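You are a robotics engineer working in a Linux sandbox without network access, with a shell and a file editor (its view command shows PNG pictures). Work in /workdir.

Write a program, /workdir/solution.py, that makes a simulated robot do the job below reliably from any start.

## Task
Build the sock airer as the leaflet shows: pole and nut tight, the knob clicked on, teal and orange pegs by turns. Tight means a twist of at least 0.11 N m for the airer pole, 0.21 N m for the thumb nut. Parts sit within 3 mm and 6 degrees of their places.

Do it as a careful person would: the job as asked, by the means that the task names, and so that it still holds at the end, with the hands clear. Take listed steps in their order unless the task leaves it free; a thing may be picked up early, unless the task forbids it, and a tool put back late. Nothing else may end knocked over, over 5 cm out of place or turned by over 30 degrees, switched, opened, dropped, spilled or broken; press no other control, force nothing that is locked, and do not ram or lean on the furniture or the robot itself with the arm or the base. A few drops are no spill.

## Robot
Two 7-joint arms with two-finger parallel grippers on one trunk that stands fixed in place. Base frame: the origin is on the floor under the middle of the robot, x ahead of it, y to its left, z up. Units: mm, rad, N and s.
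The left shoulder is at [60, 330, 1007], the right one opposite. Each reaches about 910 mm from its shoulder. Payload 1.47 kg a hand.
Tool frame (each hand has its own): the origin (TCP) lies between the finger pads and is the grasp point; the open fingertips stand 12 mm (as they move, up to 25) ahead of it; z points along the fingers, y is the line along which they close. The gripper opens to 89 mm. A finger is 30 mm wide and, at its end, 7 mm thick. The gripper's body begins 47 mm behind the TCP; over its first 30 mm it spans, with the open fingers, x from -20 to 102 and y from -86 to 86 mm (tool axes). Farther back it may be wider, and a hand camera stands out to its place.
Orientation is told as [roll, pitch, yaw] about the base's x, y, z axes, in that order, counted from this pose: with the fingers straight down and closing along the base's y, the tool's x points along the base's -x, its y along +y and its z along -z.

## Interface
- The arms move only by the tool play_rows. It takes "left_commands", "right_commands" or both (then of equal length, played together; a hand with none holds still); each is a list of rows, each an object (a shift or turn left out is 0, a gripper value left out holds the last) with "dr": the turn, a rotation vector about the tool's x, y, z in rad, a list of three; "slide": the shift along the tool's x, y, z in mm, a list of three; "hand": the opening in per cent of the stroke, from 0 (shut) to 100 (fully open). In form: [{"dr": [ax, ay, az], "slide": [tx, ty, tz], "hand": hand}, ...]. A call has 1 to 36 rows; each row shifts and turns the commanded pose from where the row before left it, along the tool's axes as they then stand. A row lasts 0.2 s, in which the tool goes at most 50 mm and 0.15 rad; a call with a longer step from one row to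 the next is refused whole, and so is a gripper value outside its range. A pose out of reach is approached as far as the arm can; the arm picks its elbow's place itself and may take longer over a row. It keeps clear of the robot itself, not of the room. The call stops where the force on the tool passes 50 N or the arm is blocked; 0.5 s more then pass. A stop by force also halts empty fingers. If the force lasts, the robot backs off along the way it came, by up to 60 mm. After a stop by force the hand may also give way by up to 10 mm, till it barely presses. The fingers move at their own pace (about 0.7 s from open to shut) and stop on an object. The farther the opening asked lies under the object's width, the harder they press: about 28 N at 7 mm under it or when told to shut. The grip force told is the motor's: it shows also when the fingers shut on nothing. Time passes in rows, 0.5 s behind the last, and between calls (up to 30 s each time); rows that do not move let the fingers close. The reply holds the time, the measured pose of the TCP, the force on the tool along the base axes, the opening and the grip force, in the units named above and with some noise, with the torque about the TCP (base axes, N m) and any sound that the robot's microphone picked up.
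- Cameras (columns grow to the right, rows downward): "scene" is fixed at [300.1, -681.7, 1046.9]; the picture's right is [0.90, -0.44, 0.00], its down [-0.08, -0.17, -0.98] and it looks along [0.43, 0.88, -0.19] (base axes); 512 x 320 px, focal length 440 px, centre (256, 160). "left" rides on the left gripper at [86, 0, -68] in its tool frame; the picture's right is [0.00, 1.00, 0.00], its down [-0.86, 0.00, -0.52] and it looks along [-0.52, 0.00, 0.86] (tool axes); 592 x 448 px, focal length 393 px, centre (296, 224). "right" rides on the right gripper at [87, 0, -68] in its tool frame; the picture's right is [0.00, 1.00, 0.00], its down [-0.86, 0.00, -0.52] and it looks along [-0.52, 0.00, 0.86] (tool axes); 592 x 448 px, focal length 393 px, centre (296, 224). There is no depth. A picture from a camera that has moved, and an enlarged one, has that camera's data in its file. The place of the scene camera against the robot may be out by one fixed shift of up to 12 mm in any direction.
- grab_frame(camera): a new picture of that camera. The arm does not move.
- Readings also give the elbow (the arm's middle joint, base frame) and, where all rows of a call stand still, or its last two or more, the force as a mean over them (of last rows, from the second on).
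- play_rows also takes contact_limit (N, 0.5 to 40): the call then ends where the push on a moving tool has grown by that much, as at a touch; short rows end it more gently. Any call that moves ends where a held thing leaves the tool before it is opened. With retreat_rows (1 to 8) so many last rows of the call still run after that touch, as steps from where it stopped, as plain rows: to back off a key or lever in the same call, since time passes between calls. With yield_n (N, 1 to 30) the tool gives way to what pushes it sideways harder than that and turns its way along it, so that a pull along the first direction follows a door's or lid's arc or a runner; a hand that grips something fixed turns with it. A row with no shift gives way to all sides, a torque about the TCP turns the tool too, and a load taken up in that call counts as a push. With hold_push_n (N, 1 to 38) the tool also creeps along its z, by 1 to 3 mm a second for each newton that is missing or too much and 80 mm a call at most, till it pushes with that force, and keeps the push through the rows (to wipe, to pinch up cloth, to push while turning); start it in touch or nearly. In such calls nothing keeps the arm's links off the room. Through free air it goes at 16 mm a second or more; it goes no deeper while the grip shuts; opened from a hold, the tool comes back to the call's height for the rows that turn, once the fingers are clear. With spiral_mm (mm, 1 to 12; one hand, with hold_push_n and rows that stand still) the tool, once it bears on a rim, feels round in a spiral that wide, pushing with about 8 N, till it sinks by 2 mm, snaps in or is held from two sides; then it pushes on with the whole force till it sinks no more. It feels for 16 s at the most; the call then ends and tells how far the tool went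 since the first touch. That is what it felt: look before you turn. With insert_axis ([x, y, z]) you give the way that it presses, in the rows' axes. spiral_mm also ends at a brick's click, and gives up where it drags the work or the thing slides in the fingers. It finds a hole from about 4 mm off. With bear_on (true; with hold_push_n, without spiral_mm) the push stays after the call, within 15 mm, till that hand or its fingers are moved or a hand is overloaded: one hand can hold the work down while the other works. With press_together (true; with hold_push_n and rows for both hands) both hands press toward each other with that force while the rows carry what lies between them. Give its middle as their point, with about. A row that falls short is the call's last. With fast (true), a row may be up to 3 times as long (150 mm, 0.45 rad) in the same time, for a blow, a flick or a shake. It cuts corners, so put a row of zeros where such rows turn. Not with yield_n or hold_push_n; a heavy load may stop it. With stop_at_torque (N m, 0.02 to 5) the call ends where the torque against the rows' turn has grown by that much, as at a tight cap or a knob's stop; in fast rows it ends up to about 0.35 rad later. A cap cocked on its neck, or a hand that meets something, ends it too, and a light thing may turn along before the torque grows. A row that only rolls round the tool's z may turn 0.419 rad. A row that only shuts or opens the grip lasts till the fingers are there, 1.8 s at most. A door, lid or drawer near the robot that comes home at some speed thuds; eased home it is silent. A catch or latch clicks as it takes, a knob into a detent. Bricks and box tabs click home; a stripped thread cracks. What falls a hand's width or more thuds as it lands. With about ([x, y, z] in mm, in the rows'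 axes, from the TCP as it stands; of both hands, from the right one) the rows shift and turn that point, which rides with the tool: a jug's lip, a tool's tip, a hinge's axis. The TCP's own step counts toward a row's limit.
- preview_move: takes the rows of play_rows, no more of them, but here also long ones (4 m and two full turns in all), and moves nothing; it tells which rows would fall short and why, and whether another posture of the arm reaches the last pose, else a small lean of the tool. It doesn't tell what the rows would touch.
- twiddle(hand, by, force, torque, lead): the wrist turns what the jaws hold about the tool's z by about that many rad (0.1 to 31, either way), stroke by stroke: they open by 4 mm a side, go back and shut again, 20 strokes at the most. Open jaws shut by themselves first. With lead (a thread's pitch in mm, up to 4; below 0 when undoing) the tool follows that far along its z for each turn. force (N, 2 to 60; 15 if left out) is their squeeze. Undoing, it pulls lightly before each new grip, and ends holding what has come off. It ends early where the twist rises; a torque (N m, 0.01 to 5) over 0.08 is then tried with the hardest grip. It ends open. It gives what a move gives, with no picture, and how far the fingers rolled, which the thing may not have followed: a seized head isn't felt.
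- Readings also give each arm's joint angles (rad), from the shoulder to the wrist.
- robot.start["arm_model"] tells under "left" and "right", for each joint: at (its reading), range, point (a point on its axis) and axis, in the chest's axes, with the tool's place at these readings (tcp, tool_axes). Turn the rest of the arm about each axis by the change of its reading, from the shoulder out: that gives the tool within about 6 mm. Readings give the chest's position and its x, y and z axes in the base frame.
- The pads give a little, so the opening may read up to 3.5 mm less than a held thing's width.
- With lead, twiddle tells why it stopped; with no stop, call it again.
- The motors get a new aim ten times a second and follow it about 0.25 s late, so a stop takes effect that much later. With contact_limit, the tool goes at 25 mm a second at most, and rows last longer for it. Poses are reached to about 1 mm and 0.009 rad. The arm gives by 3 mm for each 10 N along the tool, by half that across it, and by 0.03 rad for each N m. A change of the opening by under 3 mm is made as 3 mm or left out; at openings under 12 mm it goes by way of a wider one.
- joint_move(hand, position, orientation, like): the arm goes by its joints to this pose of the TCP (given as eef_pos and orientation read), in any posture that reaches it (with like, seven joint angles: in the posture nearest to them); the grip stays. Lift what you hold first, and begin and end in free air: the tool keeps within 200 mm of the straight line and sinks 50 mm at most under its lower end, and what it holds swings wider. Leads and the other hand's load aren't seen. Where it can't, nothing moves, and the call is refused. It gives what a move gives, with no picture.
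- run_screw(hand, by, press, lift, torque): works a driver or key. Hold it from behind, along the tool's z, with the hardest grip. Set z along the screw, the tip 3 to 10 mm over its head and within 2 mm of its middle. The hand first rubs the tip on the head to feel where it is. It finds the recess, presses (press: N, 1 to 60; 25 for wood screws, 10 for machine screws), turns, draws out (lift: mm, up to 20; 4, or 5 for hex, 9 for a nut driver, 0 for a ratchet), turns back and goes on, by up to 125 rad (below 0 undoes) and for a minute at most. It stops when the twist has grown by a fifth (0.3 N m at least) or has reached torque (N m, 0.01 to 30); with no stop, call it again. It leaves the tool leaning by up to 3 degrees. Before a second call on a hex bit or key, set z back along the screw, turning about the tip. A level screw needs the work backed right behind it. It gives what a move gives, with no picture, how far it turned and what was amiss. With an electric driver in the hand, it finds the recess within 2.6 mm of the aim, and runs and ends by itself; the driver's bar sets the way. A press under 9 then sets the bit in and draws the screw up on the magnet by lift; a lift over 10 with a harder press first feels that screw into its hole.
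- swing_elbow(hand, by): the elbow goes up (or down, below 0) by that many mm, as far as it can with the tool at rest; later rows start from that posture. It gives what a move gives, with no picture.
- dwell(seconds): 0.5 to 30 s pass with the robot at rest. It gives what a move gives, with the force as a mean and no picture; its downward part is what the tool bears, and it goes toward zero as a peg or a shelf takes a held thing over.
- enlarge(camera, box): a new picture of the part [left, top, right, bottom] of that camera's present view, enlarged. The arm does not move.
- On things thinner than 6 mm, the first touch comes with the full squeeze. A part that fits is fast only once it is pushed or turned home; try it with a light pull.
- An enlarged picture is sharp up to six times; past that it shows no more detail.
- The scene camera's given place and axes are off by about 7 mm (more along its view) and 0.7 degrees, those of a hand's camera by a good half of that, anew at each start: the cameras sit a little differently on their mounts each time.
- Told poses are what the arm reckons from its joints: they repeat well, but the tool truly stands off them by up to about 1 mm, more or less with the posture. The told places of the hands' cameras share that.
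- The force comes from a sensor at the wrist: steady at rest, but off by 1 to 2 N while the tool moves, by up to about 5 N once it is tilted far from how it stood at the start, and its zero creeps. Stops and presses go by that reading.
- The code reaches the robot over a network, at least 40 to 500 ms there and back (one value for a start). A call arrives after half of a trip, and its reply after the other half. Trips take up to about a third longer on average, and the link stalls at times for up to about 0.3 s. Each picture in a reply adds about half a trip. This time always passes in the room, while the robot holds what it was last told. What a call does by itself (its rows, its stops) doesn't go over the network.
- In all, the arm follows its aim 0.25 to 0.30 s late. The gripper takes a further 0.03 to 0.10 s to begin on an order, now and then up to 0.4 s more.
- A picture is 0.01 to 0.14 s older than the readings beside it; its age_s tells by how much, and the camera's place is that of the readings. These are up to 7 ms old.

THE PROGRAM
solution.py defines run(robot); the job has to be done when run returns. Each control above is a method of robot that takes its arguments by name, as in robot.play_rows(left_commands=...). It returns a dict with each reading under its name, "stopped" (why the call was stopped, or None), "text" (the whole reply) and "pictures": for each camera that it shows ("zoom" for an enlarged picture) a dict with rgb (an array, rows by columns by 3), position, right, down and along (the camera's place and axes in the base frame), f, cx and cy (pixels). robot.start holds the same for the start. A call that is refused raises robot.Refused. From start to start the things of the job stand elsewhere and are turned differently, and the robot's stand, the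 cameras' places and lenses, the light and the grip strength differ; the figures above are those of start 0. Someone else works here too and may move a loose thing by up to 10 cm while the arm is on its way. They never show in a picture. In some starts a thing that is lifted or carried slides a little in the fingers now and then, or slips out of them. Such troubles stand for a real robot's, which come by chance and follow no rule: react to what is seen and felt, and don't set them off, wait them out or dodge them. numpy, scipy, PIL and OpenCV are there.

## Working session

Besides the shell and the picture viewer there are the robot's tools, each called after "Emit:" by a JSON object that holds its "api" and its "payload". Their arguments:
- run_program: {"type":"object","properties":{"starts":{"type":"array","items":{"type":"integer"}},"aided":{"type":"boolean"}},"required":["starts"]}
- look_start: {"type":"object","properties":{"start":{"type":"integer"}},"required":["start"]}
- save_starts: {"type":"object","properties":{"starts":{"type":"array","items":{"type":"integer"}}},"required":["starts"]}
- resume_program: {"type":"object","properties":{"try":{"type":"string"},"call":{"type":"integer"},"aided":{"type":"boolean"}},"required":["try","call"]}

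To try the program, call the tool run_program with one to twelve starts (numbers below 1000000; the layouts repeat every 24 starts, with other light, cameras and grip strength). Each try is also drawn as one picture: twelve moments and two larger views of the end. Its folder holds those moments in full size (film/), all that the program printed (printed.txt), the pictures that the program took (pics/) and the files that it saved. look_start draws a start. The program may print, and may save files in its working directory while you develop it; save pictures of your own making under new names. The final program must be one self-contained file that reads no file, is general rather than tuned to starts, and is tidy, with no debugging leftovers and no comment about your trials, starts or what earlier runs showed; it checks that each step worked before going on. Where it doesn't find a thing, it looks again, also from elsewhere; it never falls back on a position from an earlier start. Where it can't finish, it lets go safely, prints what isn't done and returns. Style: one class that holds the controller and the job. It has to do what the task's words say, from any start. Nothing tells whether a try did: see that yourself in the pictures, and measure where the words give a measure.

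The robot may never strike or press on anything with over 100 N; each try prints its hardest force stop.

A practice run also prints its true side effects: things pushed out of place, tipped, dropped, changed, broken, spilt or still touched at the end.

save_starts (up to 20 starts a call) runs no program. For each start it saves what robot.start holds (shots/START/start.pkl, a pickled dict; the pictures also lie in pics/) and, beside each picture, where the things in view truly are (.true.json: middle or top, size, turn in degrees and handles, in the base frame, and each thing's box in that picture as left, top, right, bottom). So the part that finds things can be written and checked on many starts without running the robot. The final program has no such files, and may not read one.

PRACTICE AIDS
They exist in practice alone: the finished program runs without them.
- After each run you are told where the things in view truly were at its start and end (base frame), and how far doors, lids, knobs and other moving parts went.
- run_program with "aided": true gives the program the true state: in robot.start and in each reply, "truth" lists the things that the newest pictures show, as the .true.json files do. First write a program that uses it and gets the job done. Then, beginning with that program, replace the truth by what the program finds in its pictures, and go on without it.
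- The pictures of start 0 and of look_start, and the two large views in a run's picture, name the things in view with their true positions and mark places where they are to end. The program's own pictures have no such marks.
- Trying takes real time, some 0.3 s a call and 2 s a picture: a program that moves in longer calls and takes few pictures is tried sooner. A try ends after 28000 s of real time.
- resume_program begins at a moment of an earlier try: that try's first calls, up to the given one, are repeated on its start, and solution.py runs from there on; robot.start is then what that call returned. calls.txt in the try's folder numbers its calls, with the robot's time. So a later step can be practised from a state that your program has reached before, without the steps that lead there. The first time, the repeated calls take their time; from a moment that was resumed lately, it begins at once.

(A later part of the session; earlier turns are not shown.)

View /workdir/runs/027_start25/film.png

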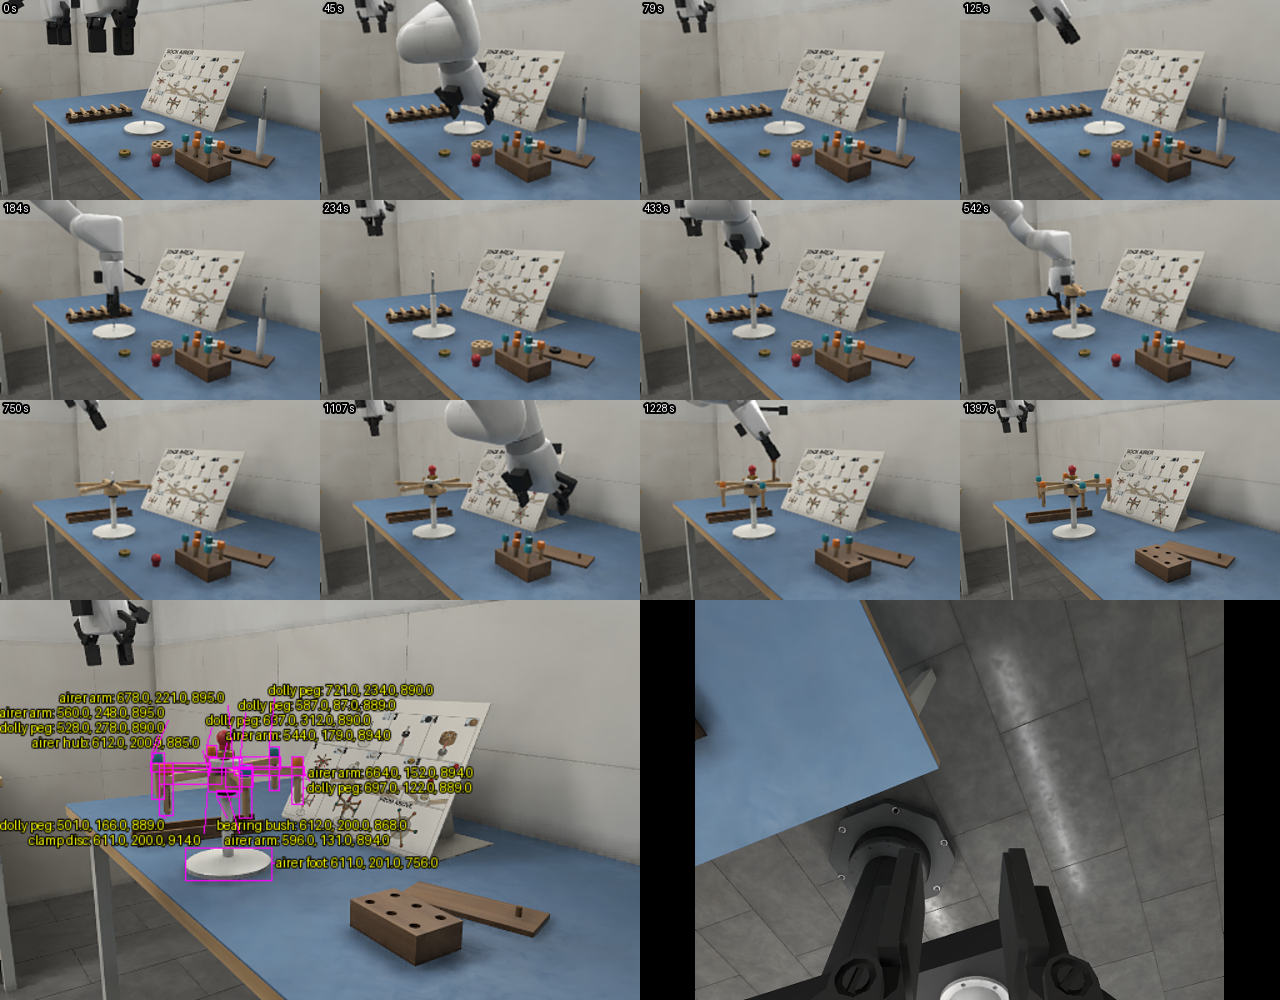

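```bash
cd /workdir && wc -l dev/*.py && cat dev/build.sh dev/opts.py
```

```text
  122 dev/base.py
    9 dev/exp.py
   32 dev/lib.py
    1 dev/opts.py
  130 dev/p1_geom.py
  418 dev/p2_vision.py
  340 dev/p3_control.py
  423 dev/p4_job.py
   87 dev/p9_dev.py
   77 dev/vis0.py
 1639 total
#!/bin/bash
cd /workdir
cat dev/p1_geom.py dev/p2_vision.py dev/p3_control.py dev/p4_job.py > solution.py
if [ "$1" != final ]; then cat dev/p9_dev.py >> solution.py; fi
python3 -c "import ast;ast.parse(open('/workdir/solution.py').read())"
STOP=99;RETRY=True;AFTER=''
```

```bash
cd /workdir && cat dev/p1_geom.py dev/p2_vision.py
```

```text
"""Builds the sock airer: foot, pole, bush, hub, six arms, disc, nut, knob and six pegs."""
from types import SimpleNamespace

import cv2
import numpy as np
from scipy.ndimage import gaussian_filter1d
from scipy.spatial.transform import Rotation

UP = np.array([0.0, 0.0, 1.0])
UPRIGHT = np.eye(3)
HANDS = ("left", "right")
TABLE = 740.0

# The arm: shoulder to wrist when stretched, and where the wrist lies from the TCP.
ARM_SPAN, WRIST_BACK, WRIST_ASIDE = 649.0, 247.0, 76.0
STROKE = 88.8
LOOK_DOWN = 0.544  # with the tool leaning by this, its camera looks straight down
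FINGERS_DOWN = np.diag([1.0, -1.0, -1.0])
TOLD_ZERO = np.diag([-1.0, 1.0, -1.0])


# ---------------------------------------------------------------- geometry

def rot(vector):
    return Rotation.from_rotvec(np.asarray(vector, float)).as_matrix()


def rotvec(matrix):
    return Rotation.from_matrix(matrix).as_rotvec()


def yawed(angle):
    return rot(np.multiply.outer(angle, UP))


def unit(vector):
    vector = np.asarray(vector, float)
    return vector / (np.linalg.norm(vector, axis=-1, keepdims=True) + 1e-12)


def toward(angle):
    return np.array([np.cos(angle), np.sin(angle), 0.0])


def bearing(vector):
    return float(np.arctan2(vector[1], vector[0]))


def wrap(angle, period=2 * np.pi):
    return (angle + period / 2) % period - period / 2


def level(point, z):
    return np.array([point[0], point[1], z], float)


def apart(a, b):
    """Distance seen from above."""
    return float(np.hypot(a[0] - b[0], a[1] - b[1]))


def swing(a, b):
    """The shortest turn, as a rotation vector, that takes direction a to direction b."""
    axis = np.cross(a, b)
    return unit(axis) * np.arctan2(np.linalg.norm(axis), np.dot(a, b))


def attitude(heading, lean=0.0, lean_to=None):
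    """Tool axes: fingers down, camera toward heading, then leaning so that the fingers point toward lean_to."""
    lean_to = heading if lean_to is None else lean_to
    return rot(-lean * toward(lean_to + np.pi / 2)) @ yawed(heading) @ FINGERS_DOWN


def heading_and_lean(axes):
    """The heading of tool axes, and their lean as a rotation vector counted from that heading."""
    lean = swing(-UP, axes[:, 2])
    heading = bearing((rot(-lean) @ axes)[:, 0])
    return heading, yawed(-heading) @ lean


def wrist_point(shoulder, position, axes):
    behind = position - WRIST_BACK * axes[:, 2]
    aside = shoulder - behind
    return behind + WRIST_ASIDE * unit(aside - (aside @ axes[:, 2]) * axes[:, 2])


def spare_reach(shoulder, position, axes):
    return ARM_SPAN - np.linalg.norm(wrist_point(shoulder, position, axes) - shoulder)


def within_reach(shoulder, position, axes, spare=5.0):
    """The position, drawn toward the shoulder as far as the arm needs."""
    while spare_reach(shoulder, position, axes) < spare and apart(position, shoulder) > 300:
        position = position + 2.0 * toward(bearing(shoulder - position))
    return position


def tip_ahead(width):
    """How far the fingertips stand ahead of the TCP at that opening."""
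    return np.sqrt(55.0 ** 2 - (width / 2 - 8.9) ** 2) - 29.5


def gripper_boxes(width):
    """The hand with its camera and wrist, as boxes in the tool's axes."""
    tip = tip_ahead(width)
    fingers = [[(-half, half), sorted((side * width / 2, side * (width / 2 + thick))), (tip - end, tip - start)]
               for side in (-1, 1)
               for half, thick, start, end in ((15.5, 7, 0, 12), (15.5, 13, 12, 42), (16, 24, 42, 58), (20, 48, 58, 95))]
    body = [[(-21, 29), (-51, 51), (-80, -44)], [(-38, 38), (-51, 51), (-152, -80)], [(-57, -32), (-18, 18), (-122, -81)],
            [(72, 114), (-22, 22), (-108, -60)], [(37, 82), (-10, 10), (-135, -92)], [(-40, 40), (-40, 40), (-290, -152)]]
    return np.array(fingers + body, float)


def box_gaps(points, origin, axes, boxes):
    """Each point's distance from the nearest of the boxes."""
    local = ((points - origin) @ axes)[:, None]
    outside = np.maximum(np.maximum(boxes[..., 0] - local, local - boxes[..., 1]), 0)
    return np.sqrt(np.einsum("pbk,pbk->pb", outside, outside).min(axis=1))


def lowest(origin, axes, boxes):
    return origin[2] + np.min(boxes * axes[2][:, None], axis=2).sum(axis=1).min()


def screened(eye, points, origin, axes, boxes):
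    """Which points the boxes hide from the eye."""
    start, way = (eye - origin) @ axes, ((points - eye) @ axes)[:, None, :, None]
    cuts = (boxes - start[:, None]) / np.where(np.abs(way) < 1e-9, 1e-9, way)
    enter, leave = cuts.min(axis=3).max(axis=2), cuts.max(axis=3).min(axis=2)
    return np.any((enter < leave) & (enter < 0.995) & (leave > 0), axis=1)


# ---------------------------------------------------------------- the parts
# A part's origin is the middle of its lowest face (an arm's: the tip of its tenon), z points up.
# An outline is a table of edge samples: point, tangent, outward normal, and the sign of the
# brightness step along the normal (0 where either may occur).

SOCKET, SOCKET_RADIUS, HUB_HEIGHT = 10.5, 20.0, 24.0
ARM_LENGTH, ARM_HEIGHT, TENON = 95.0, 30.0, 18.0
POLE_LENGTH, PEG_SHANK = 186.0, 57.0
PITCH = 1.25
THREAD = {"pole": 3.5, "nut": 7.5}  # how far above its seat a threaded part rests before it is turned
PEGS = ("orange peg", "teal peg")


def circle(radius, z, count, sign=0, x=0.0):
    a = (np.arange(count) + 0.5) * 2 * np.pi / count
    c, s, o = np.cos(a), np.sin(a), np.zeros(count)
    return np.c_[x + radius * c, radius * s, o + z, -s, c, o, c, s, o, o + sign]


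def segment(a, b, normal, count, sign=0):
    a, b = np.array(a, float), np.array(b, float)
    along = np.linspace(0, 1, count)[:, None]
    return np.c_[a + along * (b - a), np.tile(np.r_[unit(b - a), normal, sign], (count, 1))]


def placed(outline, axes, origin=0.0):
    return np.c_[outline[:, :3] @ axes.T + origin, outline[:, 3:6] @ axes.T, outline[:, 6:9] @ axes.T, outline[:, 9]]


def turned_outline(part, eye):
    """The silhouette of a turned part, and its marked creases, as seen from the point eye."""
    radii, heights = np.array(part.profile, float).T
    rims = [circle(r, z, int(np.clip(5 * r, 32, 90))) for r, z in part.profile + part.bore]
    distance = np.hypot(eye[0], eye[1])
    for (r0, z0), (r1, z1) in zip(part.profile, part.profile[1:]):
        if z1 - z0 > 4 and r0 == r1 and distance > r0:
            count = int((z1 - z0) * distance / np.linalg.norm(eye - z1 * UP) / 1.5) + 2
            for side in (-1, 1):
                out = toward(bearing(eye) + side * np.arccos(r0 / distance))
                rims.append(segment(r0 * out + (z0 + 1) * UP, r0 * out + (z1 - 1) * UP, out, min(count, 30)))
    creases = [circle(r, z, int(np.clip(5 * r, 32, 90)), sign) for r, z, sign in part.creases]
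    is_rim = np.arange(sum(map(len, rims + creases))) < sum(map(len, rims))
    outline = np.vstack(rims + creases)
    points = outline[:, :3]
    hole = max([r for r, _ in part.bore], default=-1.0)

    def pierces(steps):
        probe = points[:, None] + unit(eye - points)[:, None] * steps[:, None]
        r, z = np.hypot(probe[..., 0], probe[..., 1]), probe[..., 2]
        body = (r < np.interp(z, heights, radii) - 0.02) & (z > 0.02) & (z < heights[-1] - 0.02)
        if part.bore:
            body &= (r > hole + 0.02) & ((r > hole + 1) | ((z > part.bore[0][1]) & (z < part.bore[-1][1])))
        return body.any(axis=1)

    in_front = pierces(np.geomspace(0.3, 1.2 * max(heights[-1], 2 * radii.max()), 40))
    return outline[~in_front & ~(is_rim & pierces(-np.geomspace(0.3, 2.0, 4)))]


def hub_outline():
    half, inset = SOCKET / 2, SOCKET / 2 - 1.2
    sides = [segment((s * half, -inset, 0), (s * half, inset, 0), (s, 0, 0), 4, 1) for s in (-1, 1)]
    sides += [segment((-inset, s * half, 0), (inset, s * half, 0), (0, s, 0), 4, 1) for s in (-1, 1)]
    socket = placed(np.vstack(sides), UPRIGHT, np.array([SOCKET_RADIUS, 0, HUB_HEIGHT]))
    rims = [circle(29.5, HUB_HEIGHT, 60), circle(5.5, HUB_HEIGHT, 16, 1)]
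    return np.vstack(rims + [placed(socket, yawed(k * np.pi / 3)) for k in range(6)])


def arm_outline(eye=None):
    """The top of an arm, and its tenon where the eye looks at that end."""
    ring = circle(10.8, ARM_HEIGHT - 0.3, 48, x=ARM_LENGTH)
    edges = [ring[ring[:, 0] > ARM_LENGTH - 8], circle(7.2, ARM_HEIGHT, 32, 1, ARM_LENGTH)]
    edges += [segment((-3, 4.8 * s, ARM_HEIGHT - 0.3), (82, 4.8 * s, ARM_HEIGHT - 0.3), (0, s, 0), 24) for s in (-1, 1)]
    edges.append(segment((-4.7, -3.5, ARM_HEIGHT - 0.3), (-4.7, 3.5, ARM_HEIGHT - 0.3), (-1, 0, 0), 10))
    if eye is not None and eye[0] < -20:
        edges += [segment((-4.8, 4.9 * s, 4), (-4.8, 4.9 * s, ARM_HEIGHT - 2), (0, s, 0), 12) for s in (-1, 1)]
        edges.append(segment((-5, -3.5, 2), (-5, 3.5, 2), (-1, 0, 0), 10))
    return np.vstack(edges)


def outline_of(kind, eye):
    """The edges of a part as seen from the point eye, in the part's axes."""
    if kind == "hub":
        return hub_outline()
    return arm_outline(eye) if kind == "arm" else turned_outline(PARTS[kind], eye)


def spots(radius, z, count=8, x=0.0):
    return circle(radius, z, count, x=x)[:, :3]


def turned_part(profile, bore=(), creases=(), **facts):
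    """A part of revolution. shell: points all over it; boxes: boxes that hold it."""
    steps = list(zip(profile, profile[1:] + [(0.0, profile[-1][1])]))
    shell = [spots(r, z, int(r) + 4) for a, b in steps
             for r, z in np.linspace(a, b, int(np.hypot(a[0] - b[0], a[1] - b[1]) / 7) + 1, endpoint=False)]
    boxes = [[(-r * c, r * c), (-r * s, r * s), (a[1], b[1])] for a, b in steps if b[1] - a[1] > 0.3
             for r in [max(a[0], b[0])] for c, s in ((1, 0.42), (0.8, 0.8), (0.42, 1))]
    return SimpleNamespace(profile=list(profile), bore=list(bore), creases=list(creases), height=profile[-1][1],
                           radius=max(r for r, _ in profile), shell=np.vstack(shell), boxes=np.array(boxes), **facts)


def peg_part(colour):
    return turned_part([(4.5, 0), (5.6, 2), (5.6, 56.9), (7.2, 57), (9, 58.6), (9, 69.6), (7.4, 73.6)],
                       creases=[(7.4, 73.6, 0)], count=3, rest=744.0, colour=colour, paint=spots(4, 73.6),
                       template=circle(9, 66, 24), width=18.0, play=10.0, bite=60.0, leans=(0.55, 0.7, 0.4, 0.85))


# count, rest: how many there are, and the height of their origin as they are laid out.
# colour, paint, template: the colour seen at the paint points, and the edges to search for.
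# width, play, bite, leans: the width in the jaws, how much wider they open, the height at which
# the fingers end, and the leans of the tool that suit, best first.
PARTS = {
    "foot": turned_part(
        [(68, 0), (70, 2), (70, 9), (9, 17.9), (4, 18), (4, 30.5), (3, 32)], creases=[(3, 32, 0)],
        count=1, rest=TABLE, colour="white", paint=spots(50, 12, 12), template=circle(70, 8, 60),
        width=8.0, play=28.0, bite=20.5, leans=(0.0, 0.2, 0.4, 0.6)),
    "pole": turned_part(
        [(9, 0), (9, 104), (5, 104.01), (5, 159.3), (4, 160), (4, 184.5), (3, POLE_LENGTH)],
        creases=[(3, POLE_LENGTH, 0)], count=1, rest=748.0, colour="white",
        paint=np.outer(np.arange(15, 100, 12), UP),
        template=np.vstack([segment((0, r * s, a), (0, r * s, b), (0, s, 0), n) for s in (-1, 1)
                            for r, a, b, n in ((9, 4, 100, 16), (5, 125, 158, 4))]
                           + [np.roll(circle(9, 0, 24), 5, axis=0)[:10]]),
        width=10.0, play=26.0, bite=120.0, leans=(0.65, 0.8, 0.9, 1.0)),
    "bush": turned_part(
        [(15.5, 0), (16, 0.5), (16, 9.5), (15.5, 10)], bore=[(5.5, 1), (5.5, 9)],
        count=1, rest=748.0, colour="dark", paint=spots(11, 10),
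        template=np.vstack([circle(16, 9.5, 36), circle(6, 10, 8)]),
        width=32.0, play=14.0, bite=2.2, leans=(0.75, 0.6, 0.9, 1.0)),
    "hub": turned_part(
        [(29.5, 0), (29.5, HUB_HEIGHT)], count=1, rest=TABLE, colour="wood", paint=spots(11, HUB_HEIGHT),
        template=hub_outline()[::2], width=59.0, play=14.0, bite=4.0, leans=(0.6, 0.75, 0.45, 0.9)),
    "arm": SimpleNamespace(
        count=6, rest=747.0, colour="wood", paint=np.array([[x, 0, ARM_HEIGHT] for x in range(0, 85, 12)], float),
        template=arm_outline()[::2], width=10.0, play=14.0, bite=20.0, leans=(0.0,), height=ARM_HEIGHT, radius=11.0,
        shell=np.vstack([[(x, y, z) for x in np.arange(-5, 86, 6) for y in (-5, 5) for z in (TENON, ARM_HEIGHT)],
                         spots(11, ARM_HEIGHT, 12, ARM_LENGTH), spots(11, TENON, 12, ARM_LENGTH), spots(7, 0, 4)]),
        boxes=np.array([[(-5, 85), (-5, 5), (TENON, ARM_HEIGHT)], [(-5, 5), (-5, 5), (0, TENON)],
                        [(84, 106), (-11, 11), (TENON, ARM_HEIGHT)]])),
    "disc": turned_part(
        [(25.2, 0), (26, 0.8), (26, 9.2), (25.2, 10)], bore=[(5.5, 1), (5.5, 9)], creases=[(6.5, 10, 0)],
        count=1, rest=748.0, colour="white", paint=spots(16, 10),
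        template=np.vstack([circle(26, 9.5, 36), circle(5.7, 9, 12)]),
        width=52.0, play=14.0, bite=2.2, leans=(0.75, 0.6, 0.9, 1.0)),
    "nut": turned_part(
        [(8, 0), (8, 4.59), (14.9, 4.6), (14.9, 13.4), (14.3, 14)], bore=[(4.3, 0), (4.3, 14)],
        count=1, rest=TABLE, colour="brass", paint=spots(9, 14),
        template=np.vstack([circle(14.8, 14, 28), circle(4.3, 14, 12)]),
        width=30.5, play=14.0, bite=3.0, leans=(0.6, 0.75, 0.45, 0.9)),
    "knob": turned_part(
        [(8.6, 0), (8.6, 8.5), (11.2, 12), (12.2, 18), (12, 23.3), (8.4, 28), (3, 30.3)],
        count=1, rest=TABLE, colour="red", paint=spots(7, 20), template=circle(12.3, 20, 28),
        width=24.4, play=14.0, bite=7.0, leans=(0.3, 0.45, 0.15, 0.6, 0.75)),
    "teal peg": peg_part("teal"),
    "orange peg": peg_part("orange"),
}

# The height of each part's origin in the finished airer.
SEAT = {"foot": TABLE, "pole": 758.0, "bush": 863.0, "hub": 873.0, "arm": 879.0, "disc": 909.0, "nut": 919.0,
        "knob": 935.0, "teal peg": 909.0 - PEG_SHANK, "orange peg": 909.0 - PEG_SHANK}
POLE_TIP = SEAT["pole"] + POLE_LENGTH


def grasp(kind, lean):
    """The tool's position and axes, in the part's axes, as it holds the part."""
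    part = PARTS[kind]
    tip = tip_ahead(part.width)
    if kind == "arm":
        return np.array([26.0, 0.0, part.bite + tip]), attitude(np.pi)
    axes = attitude(0.0, lean)
    on_axis, corner = axes @ [-15.5 * min(1.0, lean / 0.75), 0, tip], axes @ [-15.5, 0, tip]
    return np.array([-on_axis[0], 0.0, part.bite - corner[2]]), axes


# ---------------------------------------------------------------- pictures

def make_view(picture, mount):
    """A picture with its camera; mount is the camera's true shift and turn from the told place."""
    u, _, vt = np.linalg.svd(np.array([picture["right"], picture["down"], picture["along"]], float).T)
    axes = u @ vt
    return SimpleNamespace(image=cv2.GaussianBlur(np.asarray(picture["rgb"], np.float32), (0, 0), 0.8),
                           position=np.asarray(picture["position"], float) + axes @ mount[:3],
                           axes=axes @ rot(mount[3:]), focal=float(picture["f"]),
                           centre=np.array([picture["cx"], picture["cy"]], float), maps={})


def project(view, points):
    local = (np.asarray(points, float) - view.position) @ view.axes
    return view.centre + view.focal * local[..., :2] / np.maximum(local[..., 2:], 1e-3)


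def on_level(view, pixels, z):
    flat = (np.asarray(pixels, float) - view.centre) / view.focal
    sight = np.concatenate([flat, np.ones_like(flat[..., :1])], axis=-1) @ view.axes.T
    return view.position + sight * (z - view.position[2]) / sight[..., 2:]


def in_picture(view, pixels, margin=3.0):
    height, width = view.image.shape[:2]
    return np.all((pixels > margin) & (pixels < [width - margin, height - margin]), axis=-1)


def pixel_size(view, point):
    """Millimetres a pixel at that point."""
    return float((np.asarray(point) - view.position) @ view.axes[:, 2]) / view.focal


def sample(image, pixels):
    shape, count = pixels.shape[:-1], pixels.size // 2
    grid = np.zeros((count // 1000 + 1, 1000, 2), np.float32)
    grid.reshape(-1, 2)[:count] = np.clip(pixels.reshape(-1, 2) - 0.5, -9, 9999)
    values = cv2.remap(image, grid, None, cv2.INTER_LINEAR, borderMode=cv2.BORDER_CONSTANT)
    return values.reshape((-1,) + image.shape[2:])[:count].reshape(shape + image.shape[2:])


def colour_map(view, colour):
    """How well each pixel fits a named colour, from 0 to 1."""
    if colour not in view.maps:
        def over(values, low, high):
            return np.clip((values - low) / (high - low), 0, 1)

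        logs = np.log(view.image + 6)
        red, blue, green = logs[..., 0] - logs[..., 1], logs[..., 2] - logs[..., 1], view.image[..., 1]
        neutral = over(np.abs(red), 0.24, 0.15) * over(blue, 0.17, 0.09) * over(blue, -0.3, -0.2)
        view.maps[colour] = np.asarray({
            "white": lambda: neutral * over(green, 55, 80),
            "dark": lambda: over(np.abs(red), 0.3, 0.18) * over(np.abs(blue), 0.3, 0.18) * over(green, 150, 110),
            "wood": lambda: over(red - blue, 0.1, 0.22) * over(red, 0.48, 0.38) * over(green, 45, 70),
            "brass": lambda: np.maximum(over(blue, -0.2, -0.4) * over(red, 0.48, 0.36),
                                        over(green, 170, 210) * over(blue, 0.08, 0.02) * over(red, 0.3, 0.2)),
            "red": lambda: over(red, 0.35, 0.6) * over(blue, -0.3, -0.15),
            "orange": lambda: over(red + over(green, 150, 230) * 0.3, 0.3, 0.45) * over(blue, -0.3, -0.5),
            "teal": lambda: over(red, -0.3, -0.5) * over(blue, 0.24, 0.14),
            "table": lambda: over(blue - red, 0.1, 0.2) * over(blue, 0.04, 0.1),
        }[colour](), np.float32)
    return view.maps[colour]


def direction_map(view, blur):
    """Edge directions as doubled angles, of length near 1 on clear edges and near 0 elsewhere."""
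    key = round(blur, 1)
    if key not in view.maps:
        logs = cv2.GaussianBlur(np.log(view.image + 10), (0, 0), blur)
        gx, gy = (cv2.Sobel(logs, cv2.CV_32F, *order, scale=(blur + 0.8) / 8) for order in ((1, 0), (0, 1)))
        xx, yy, xy = (gx * gx).sum(2), (gy * gy).sum(2), (gx * gy).sum(2)
        view.maps[key] = np.dstack([xx - yy, 2 * xy]) / (xx + yy + 0.07 ** 2)[..., None]
    return view.maps[key]


def match(view, template, places, axes, step):
    """How well the template's edges are seen at each of the poses."""
    size = pixel_size(view, places.mean(0) + axes[0] @ template[:, :3].mean(0))
    field = direction_map(view, max(0.6, 0.55 * step / size))
    scores = []
    for start in range(0, len(places), 2000):
        turn, shift = axes[start:start + 2000].transpose(0, 2, 1), places[start:start + 2000, None]
        at = project(view, template[:, :3] @ turn + shift)
        t = unit(project(view, (template[:, :3] + 0.1 * template[:, 3:6]) @ turn + shift) - at)
        seen = sample(field, at)
        scores.append(np.mean(seen[..., 0] * (t[..., 1] ** 2 - t[..., 0] ** 2) - seen[..., 1] * 2 * t[..., 0] * t[..., 1], 1))
    return np.concatenate(scores)


def grid_around(centre, half, step):
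    half = np.broadcast_to(half, 2)
    x, y = np.meshgrid(*(np.arange(-np.floor(h / step), np.floor(h / step) + 0.5) * step for h in half))
    return np.asarray(centre, float) + np.c_[x.ravel(), y.ravel(), np.zeros(x.size)]


def spot(view, kind, centre, half, step=2.0, least=0.45):
    """Upright parts of that kind around centre and at its height, best first, as (score, place, yaw)."""
    part = PARTS[kind]
    places = grid_around(centre, half, step)
    colour = colour_map(view, part.colour)
    places = places[sample(colour, project(view, places[:, None] + part.paint[:2])).max(1) > 0.3]
    if kind in ("arm", "hub"):
        yaws = np.arange(0, 2 * np.pi, 0.04) if kind == "arm" else np.arange(0, np.pi / 3, 0.07)
        paint = part.paint @ yawed(yaws).transpose(0, 2, 1)
        painted = np.array([sample(colour, project(view, places[:, None] + points)).mean(1) for points in paint])
        turn, index = np.nonzero(painted > (0.85 if kind == "arm" else 0.55))
        places, angles, painted = places[index], yaws[turn], painted[turn, index]
    else:
        painted = sample(colour, project(view, places[:, None] + part.paint)).mean(1)
        places, painted = places[painted > 0.55], painted[painted > 0.55]
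        angles = np.arctan2(*(view.position - places).T[1::-1])
    if not len(places):
        return []
    scores = match(view, part.template, places, yawed(angles), step) * np.minimum(painted + 0.2, 1)
    found = []
    while scores.max() >= least and len(found) < part.count + 4:
        best = int(scores.argmax())
        found.append((float(scores[best]), places[best], float(angles[best])))
        scores = np.where(np.linalg.norm(places - places[best], axis=1) < 17, -1, scores)
    return found


def arm_yaws(view, centre, least):
    """The directions in which fitted arms are seen round centre, with at least that score."""
    yaws = np.linspace(0, 2 * np.pi, 720, endpoint=False)
    template = arm_outline()[arm_outline()[:, 0] > 12]
    scores = match(view, template, centre + SOCKET_RADIUS * yawed(yaws)[:, :, 0], yawed(yaws), 2.5).reshape(6, -1)
    best = np.square(np.maximum(scores, 0)).sum(0).argmax()
    return yaws.reshape(6, -1)[scores[:, best] > least, best]


def find_edges(view, outline, reach):
    """For each sample of an outline, the picture's edge within reach (mm) of it."""
    points = outline[:, :3]
    at = project(view, points)
    along = unit(project(view, points + 0.05 * outline[:, 3:6]) - at)
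    across = np.c_[along[:, 1], -along[:, 0]]
    across *= np.where(np.sum(across * (project(view, points + 0.05 * outline[:, 6:9]) - at), 1) < 0, -1, 1)[:, None]
    size = ((points - view.position) @ view.axes[:, 2]) / view.focal
    span = max(2.5, reach / np.median(size))
    offsets = np.arange(-np.ceil(span) - 4, np.ceil(span) + 4.1, 0.5)
    lines = at[:, None] + across[:, None] * offsets[:, None]
    profile = np.mean([sample(view.image, lines + k * along[:, None]) for k in (-1.5, 0, 1.5)], axis=0)
    slope = 2 * gaussian_filter1d(profile, 1.6, axis=1, order=1)
    strength = np.linalg.norm(slope, axis=2) / np.sqrt(3) * (outline[:, 9:] * slope.sum(2) >= 0)
    peak = (strength >= np.roll(strength, 1, 1)) & (strength >= np.roll(strength, -1, 1)) & (np.abs(offsets) <= span)
    best = np.clip((strength * peak * (1 - 0.6 * (offsets / span) ** 2)).argmax(1), 1, len(offsets) - 2)
    rows = np.arange(len(best))
    a, b, c = (strength[rows, best + k] for k in (-1, 0, 1))
    offset = offsets[best] + 0.5 * np.clip(0.5 * (a - c) / np.minimum(a - 2 * b + c, -1e-6), -1, 1)
    pixels = at + across * offset[:, None]
    inside = in_picture(view, at) & in_picture(view, pixels, 5)
    clear = inside & peak[rows, best] & (b > 1.0 + 0.012 * profile[rows, best].mean(1))
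    return SimpleNamespace(pixels=pixels, across=across, size=size, inside=inside, clear=clear)


def edge_errors(view, points, edges):
    return (np.sum((project(view, points) - edges.pixels) * edges.across, 1) * edges.size)[edges.clear]


def solve(errors, spread, tolerance, start=None, rounds=4):
    """Robust least squares for unknowns that are expected within spread of zero (0: fixed)."""
    spread = np.asarray(spread, float)
    free = np.flatnonzero(spread)
    x = np.zeros(len(spread)) if start is None else start.copy()
    for _ in range(rounds):
        r = errors(x)
        if not len(r):
            break
        jacobian = np.stack([(errors(x + 1e-4 * spread * (np.arange(len(x)) == i)) - r) / 1e-4 for i in free], 1)
        weight = 1 / (1 + (r / tolerance) ** 2) ** 2 / 0.2 ** 2
        normal = jacobian.T @ (jacobian * weight[:, None]) + np.eye(len(free))
        x[free] -= spread[free] * np.linalg.solve(normal, jacobian.T @ (weight * r) + x[free] / spread[free])
    return x


def fit(view, kind, place, axes, search, spread, frame=UPRIGHT, pivot=None, hidden=None):
    """Finds a part near a pose and moves its outline onto the picture's edges.

    search and spread are shifts along and turns about the axes of frame: how far to search,
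    and how far the pose may then still change. hidden tells which points can't be seen.
    """
    pivot = place if pivot is None else pivot

    def pose(x):
        turn = rot(x[..., 3:] @ frame.T)
        return pivot + turn @ (place - pivot) + x[..., :3] @ frame.T, turn @ axes

    def visible(x):
        p, r = pose(x)
        outline = outline_of(kind, r.T @ (view.position - p))
        points = outline[:, :3] @ r.T + p
        keep = in_picture(view, project(view, points))
        return outline[keep if hidden is None else keep & ~hidden(points)]

    x = np.zeros(6)
    outline = visible(x)
    nothing = SimpleNamespace(place=place, axes=axes, support=0.0)
    if len(outline) < 12:
        return nothing
    lever = np.percentile(np.linalg.norm(outline[:, :3] @ axes.T + place - pivot, axis=1), 90)
    step = max(0.8, 0.12 * max(search[:3]), 2 * pixel_size(view, pivot))
    steps = np.repeat([step, 1.3 * step / lever], 3)
    ranges = [np.arange(-np.floor(half / s), np.floor(half / s) + 0.5) * s for half, s in zip(search, steps)]
    trials = np.stack(np.meshgrid(*ranges), axis=-1).reshape(-1, 6)
    scores = match(view, outline[::len(outline) // 90 + 1], *pose(trials), step)
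    x = trials[np.argmax(scores - 0.03 * np.linalg.norm(trials / (np.asarray(search) + 1e-9), axis=1))]
    for reach in (1.3 * step, 0.8 * step, 0.5, 0.35):
        outline = visible(x)
        if len(outline) < 12:
            return nothing
        edges = find_edges(view, placed(outline, *pose(x)[::-1]), reach)

        def errors(y):
            p, r = pose(y)
            return edge_errors(view, outline[:, :3] @ r.T + p, edges)

        x = solve(errors, spread, max(0.6 * reach, 0.8 * np.median(edges.size)), x)
    close = np.abs(errors(x)) < max(0.25, 0.7 * np.median(edges.size))
    place, axes = pose(x)
    return SimpleNamespace(place=place, axes=axes, support=close.sum() / len(outline), outline=outline, edges=edges)


def fit_mount(sightings, top):
    """A camera's true shift and turn, from fits of the hub in pictures that were taken as told."""
    first = sightings[0][1]
    yaws = [bearing(found.axes[:, 0]) for _, found in sightings]
    yaws = [yaw - wrap(yaw - yaws[0], np.pi / 3) for yaw in yaws]

    def errors(x):
        return np.concatenate([
            edge_errors(SimpleNamespace(position=view.position + view.axes @ x[:3], axes=view.axes @ rot(x[3:6]),
                                        focal=view.focal, centre=view.centre),
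                        found.outline[:, :3] @ yawed(yaw + x[9]).T + level(first.place, top) + x[6:9], found.edges)
            for (view, found), yaw in zip(sightings, yaws)])

    spread = [8, 8, 15, 0.02, 0.02, 0.02, 20, 20, 0.1, 0.1]
    x = None
    for tolerance in (30, 3, 0.5):
        x = solve(errors, spread, tolerance, x)
    return x[:6], float(np.percentile(np.abs(errors(x)), 85))
```

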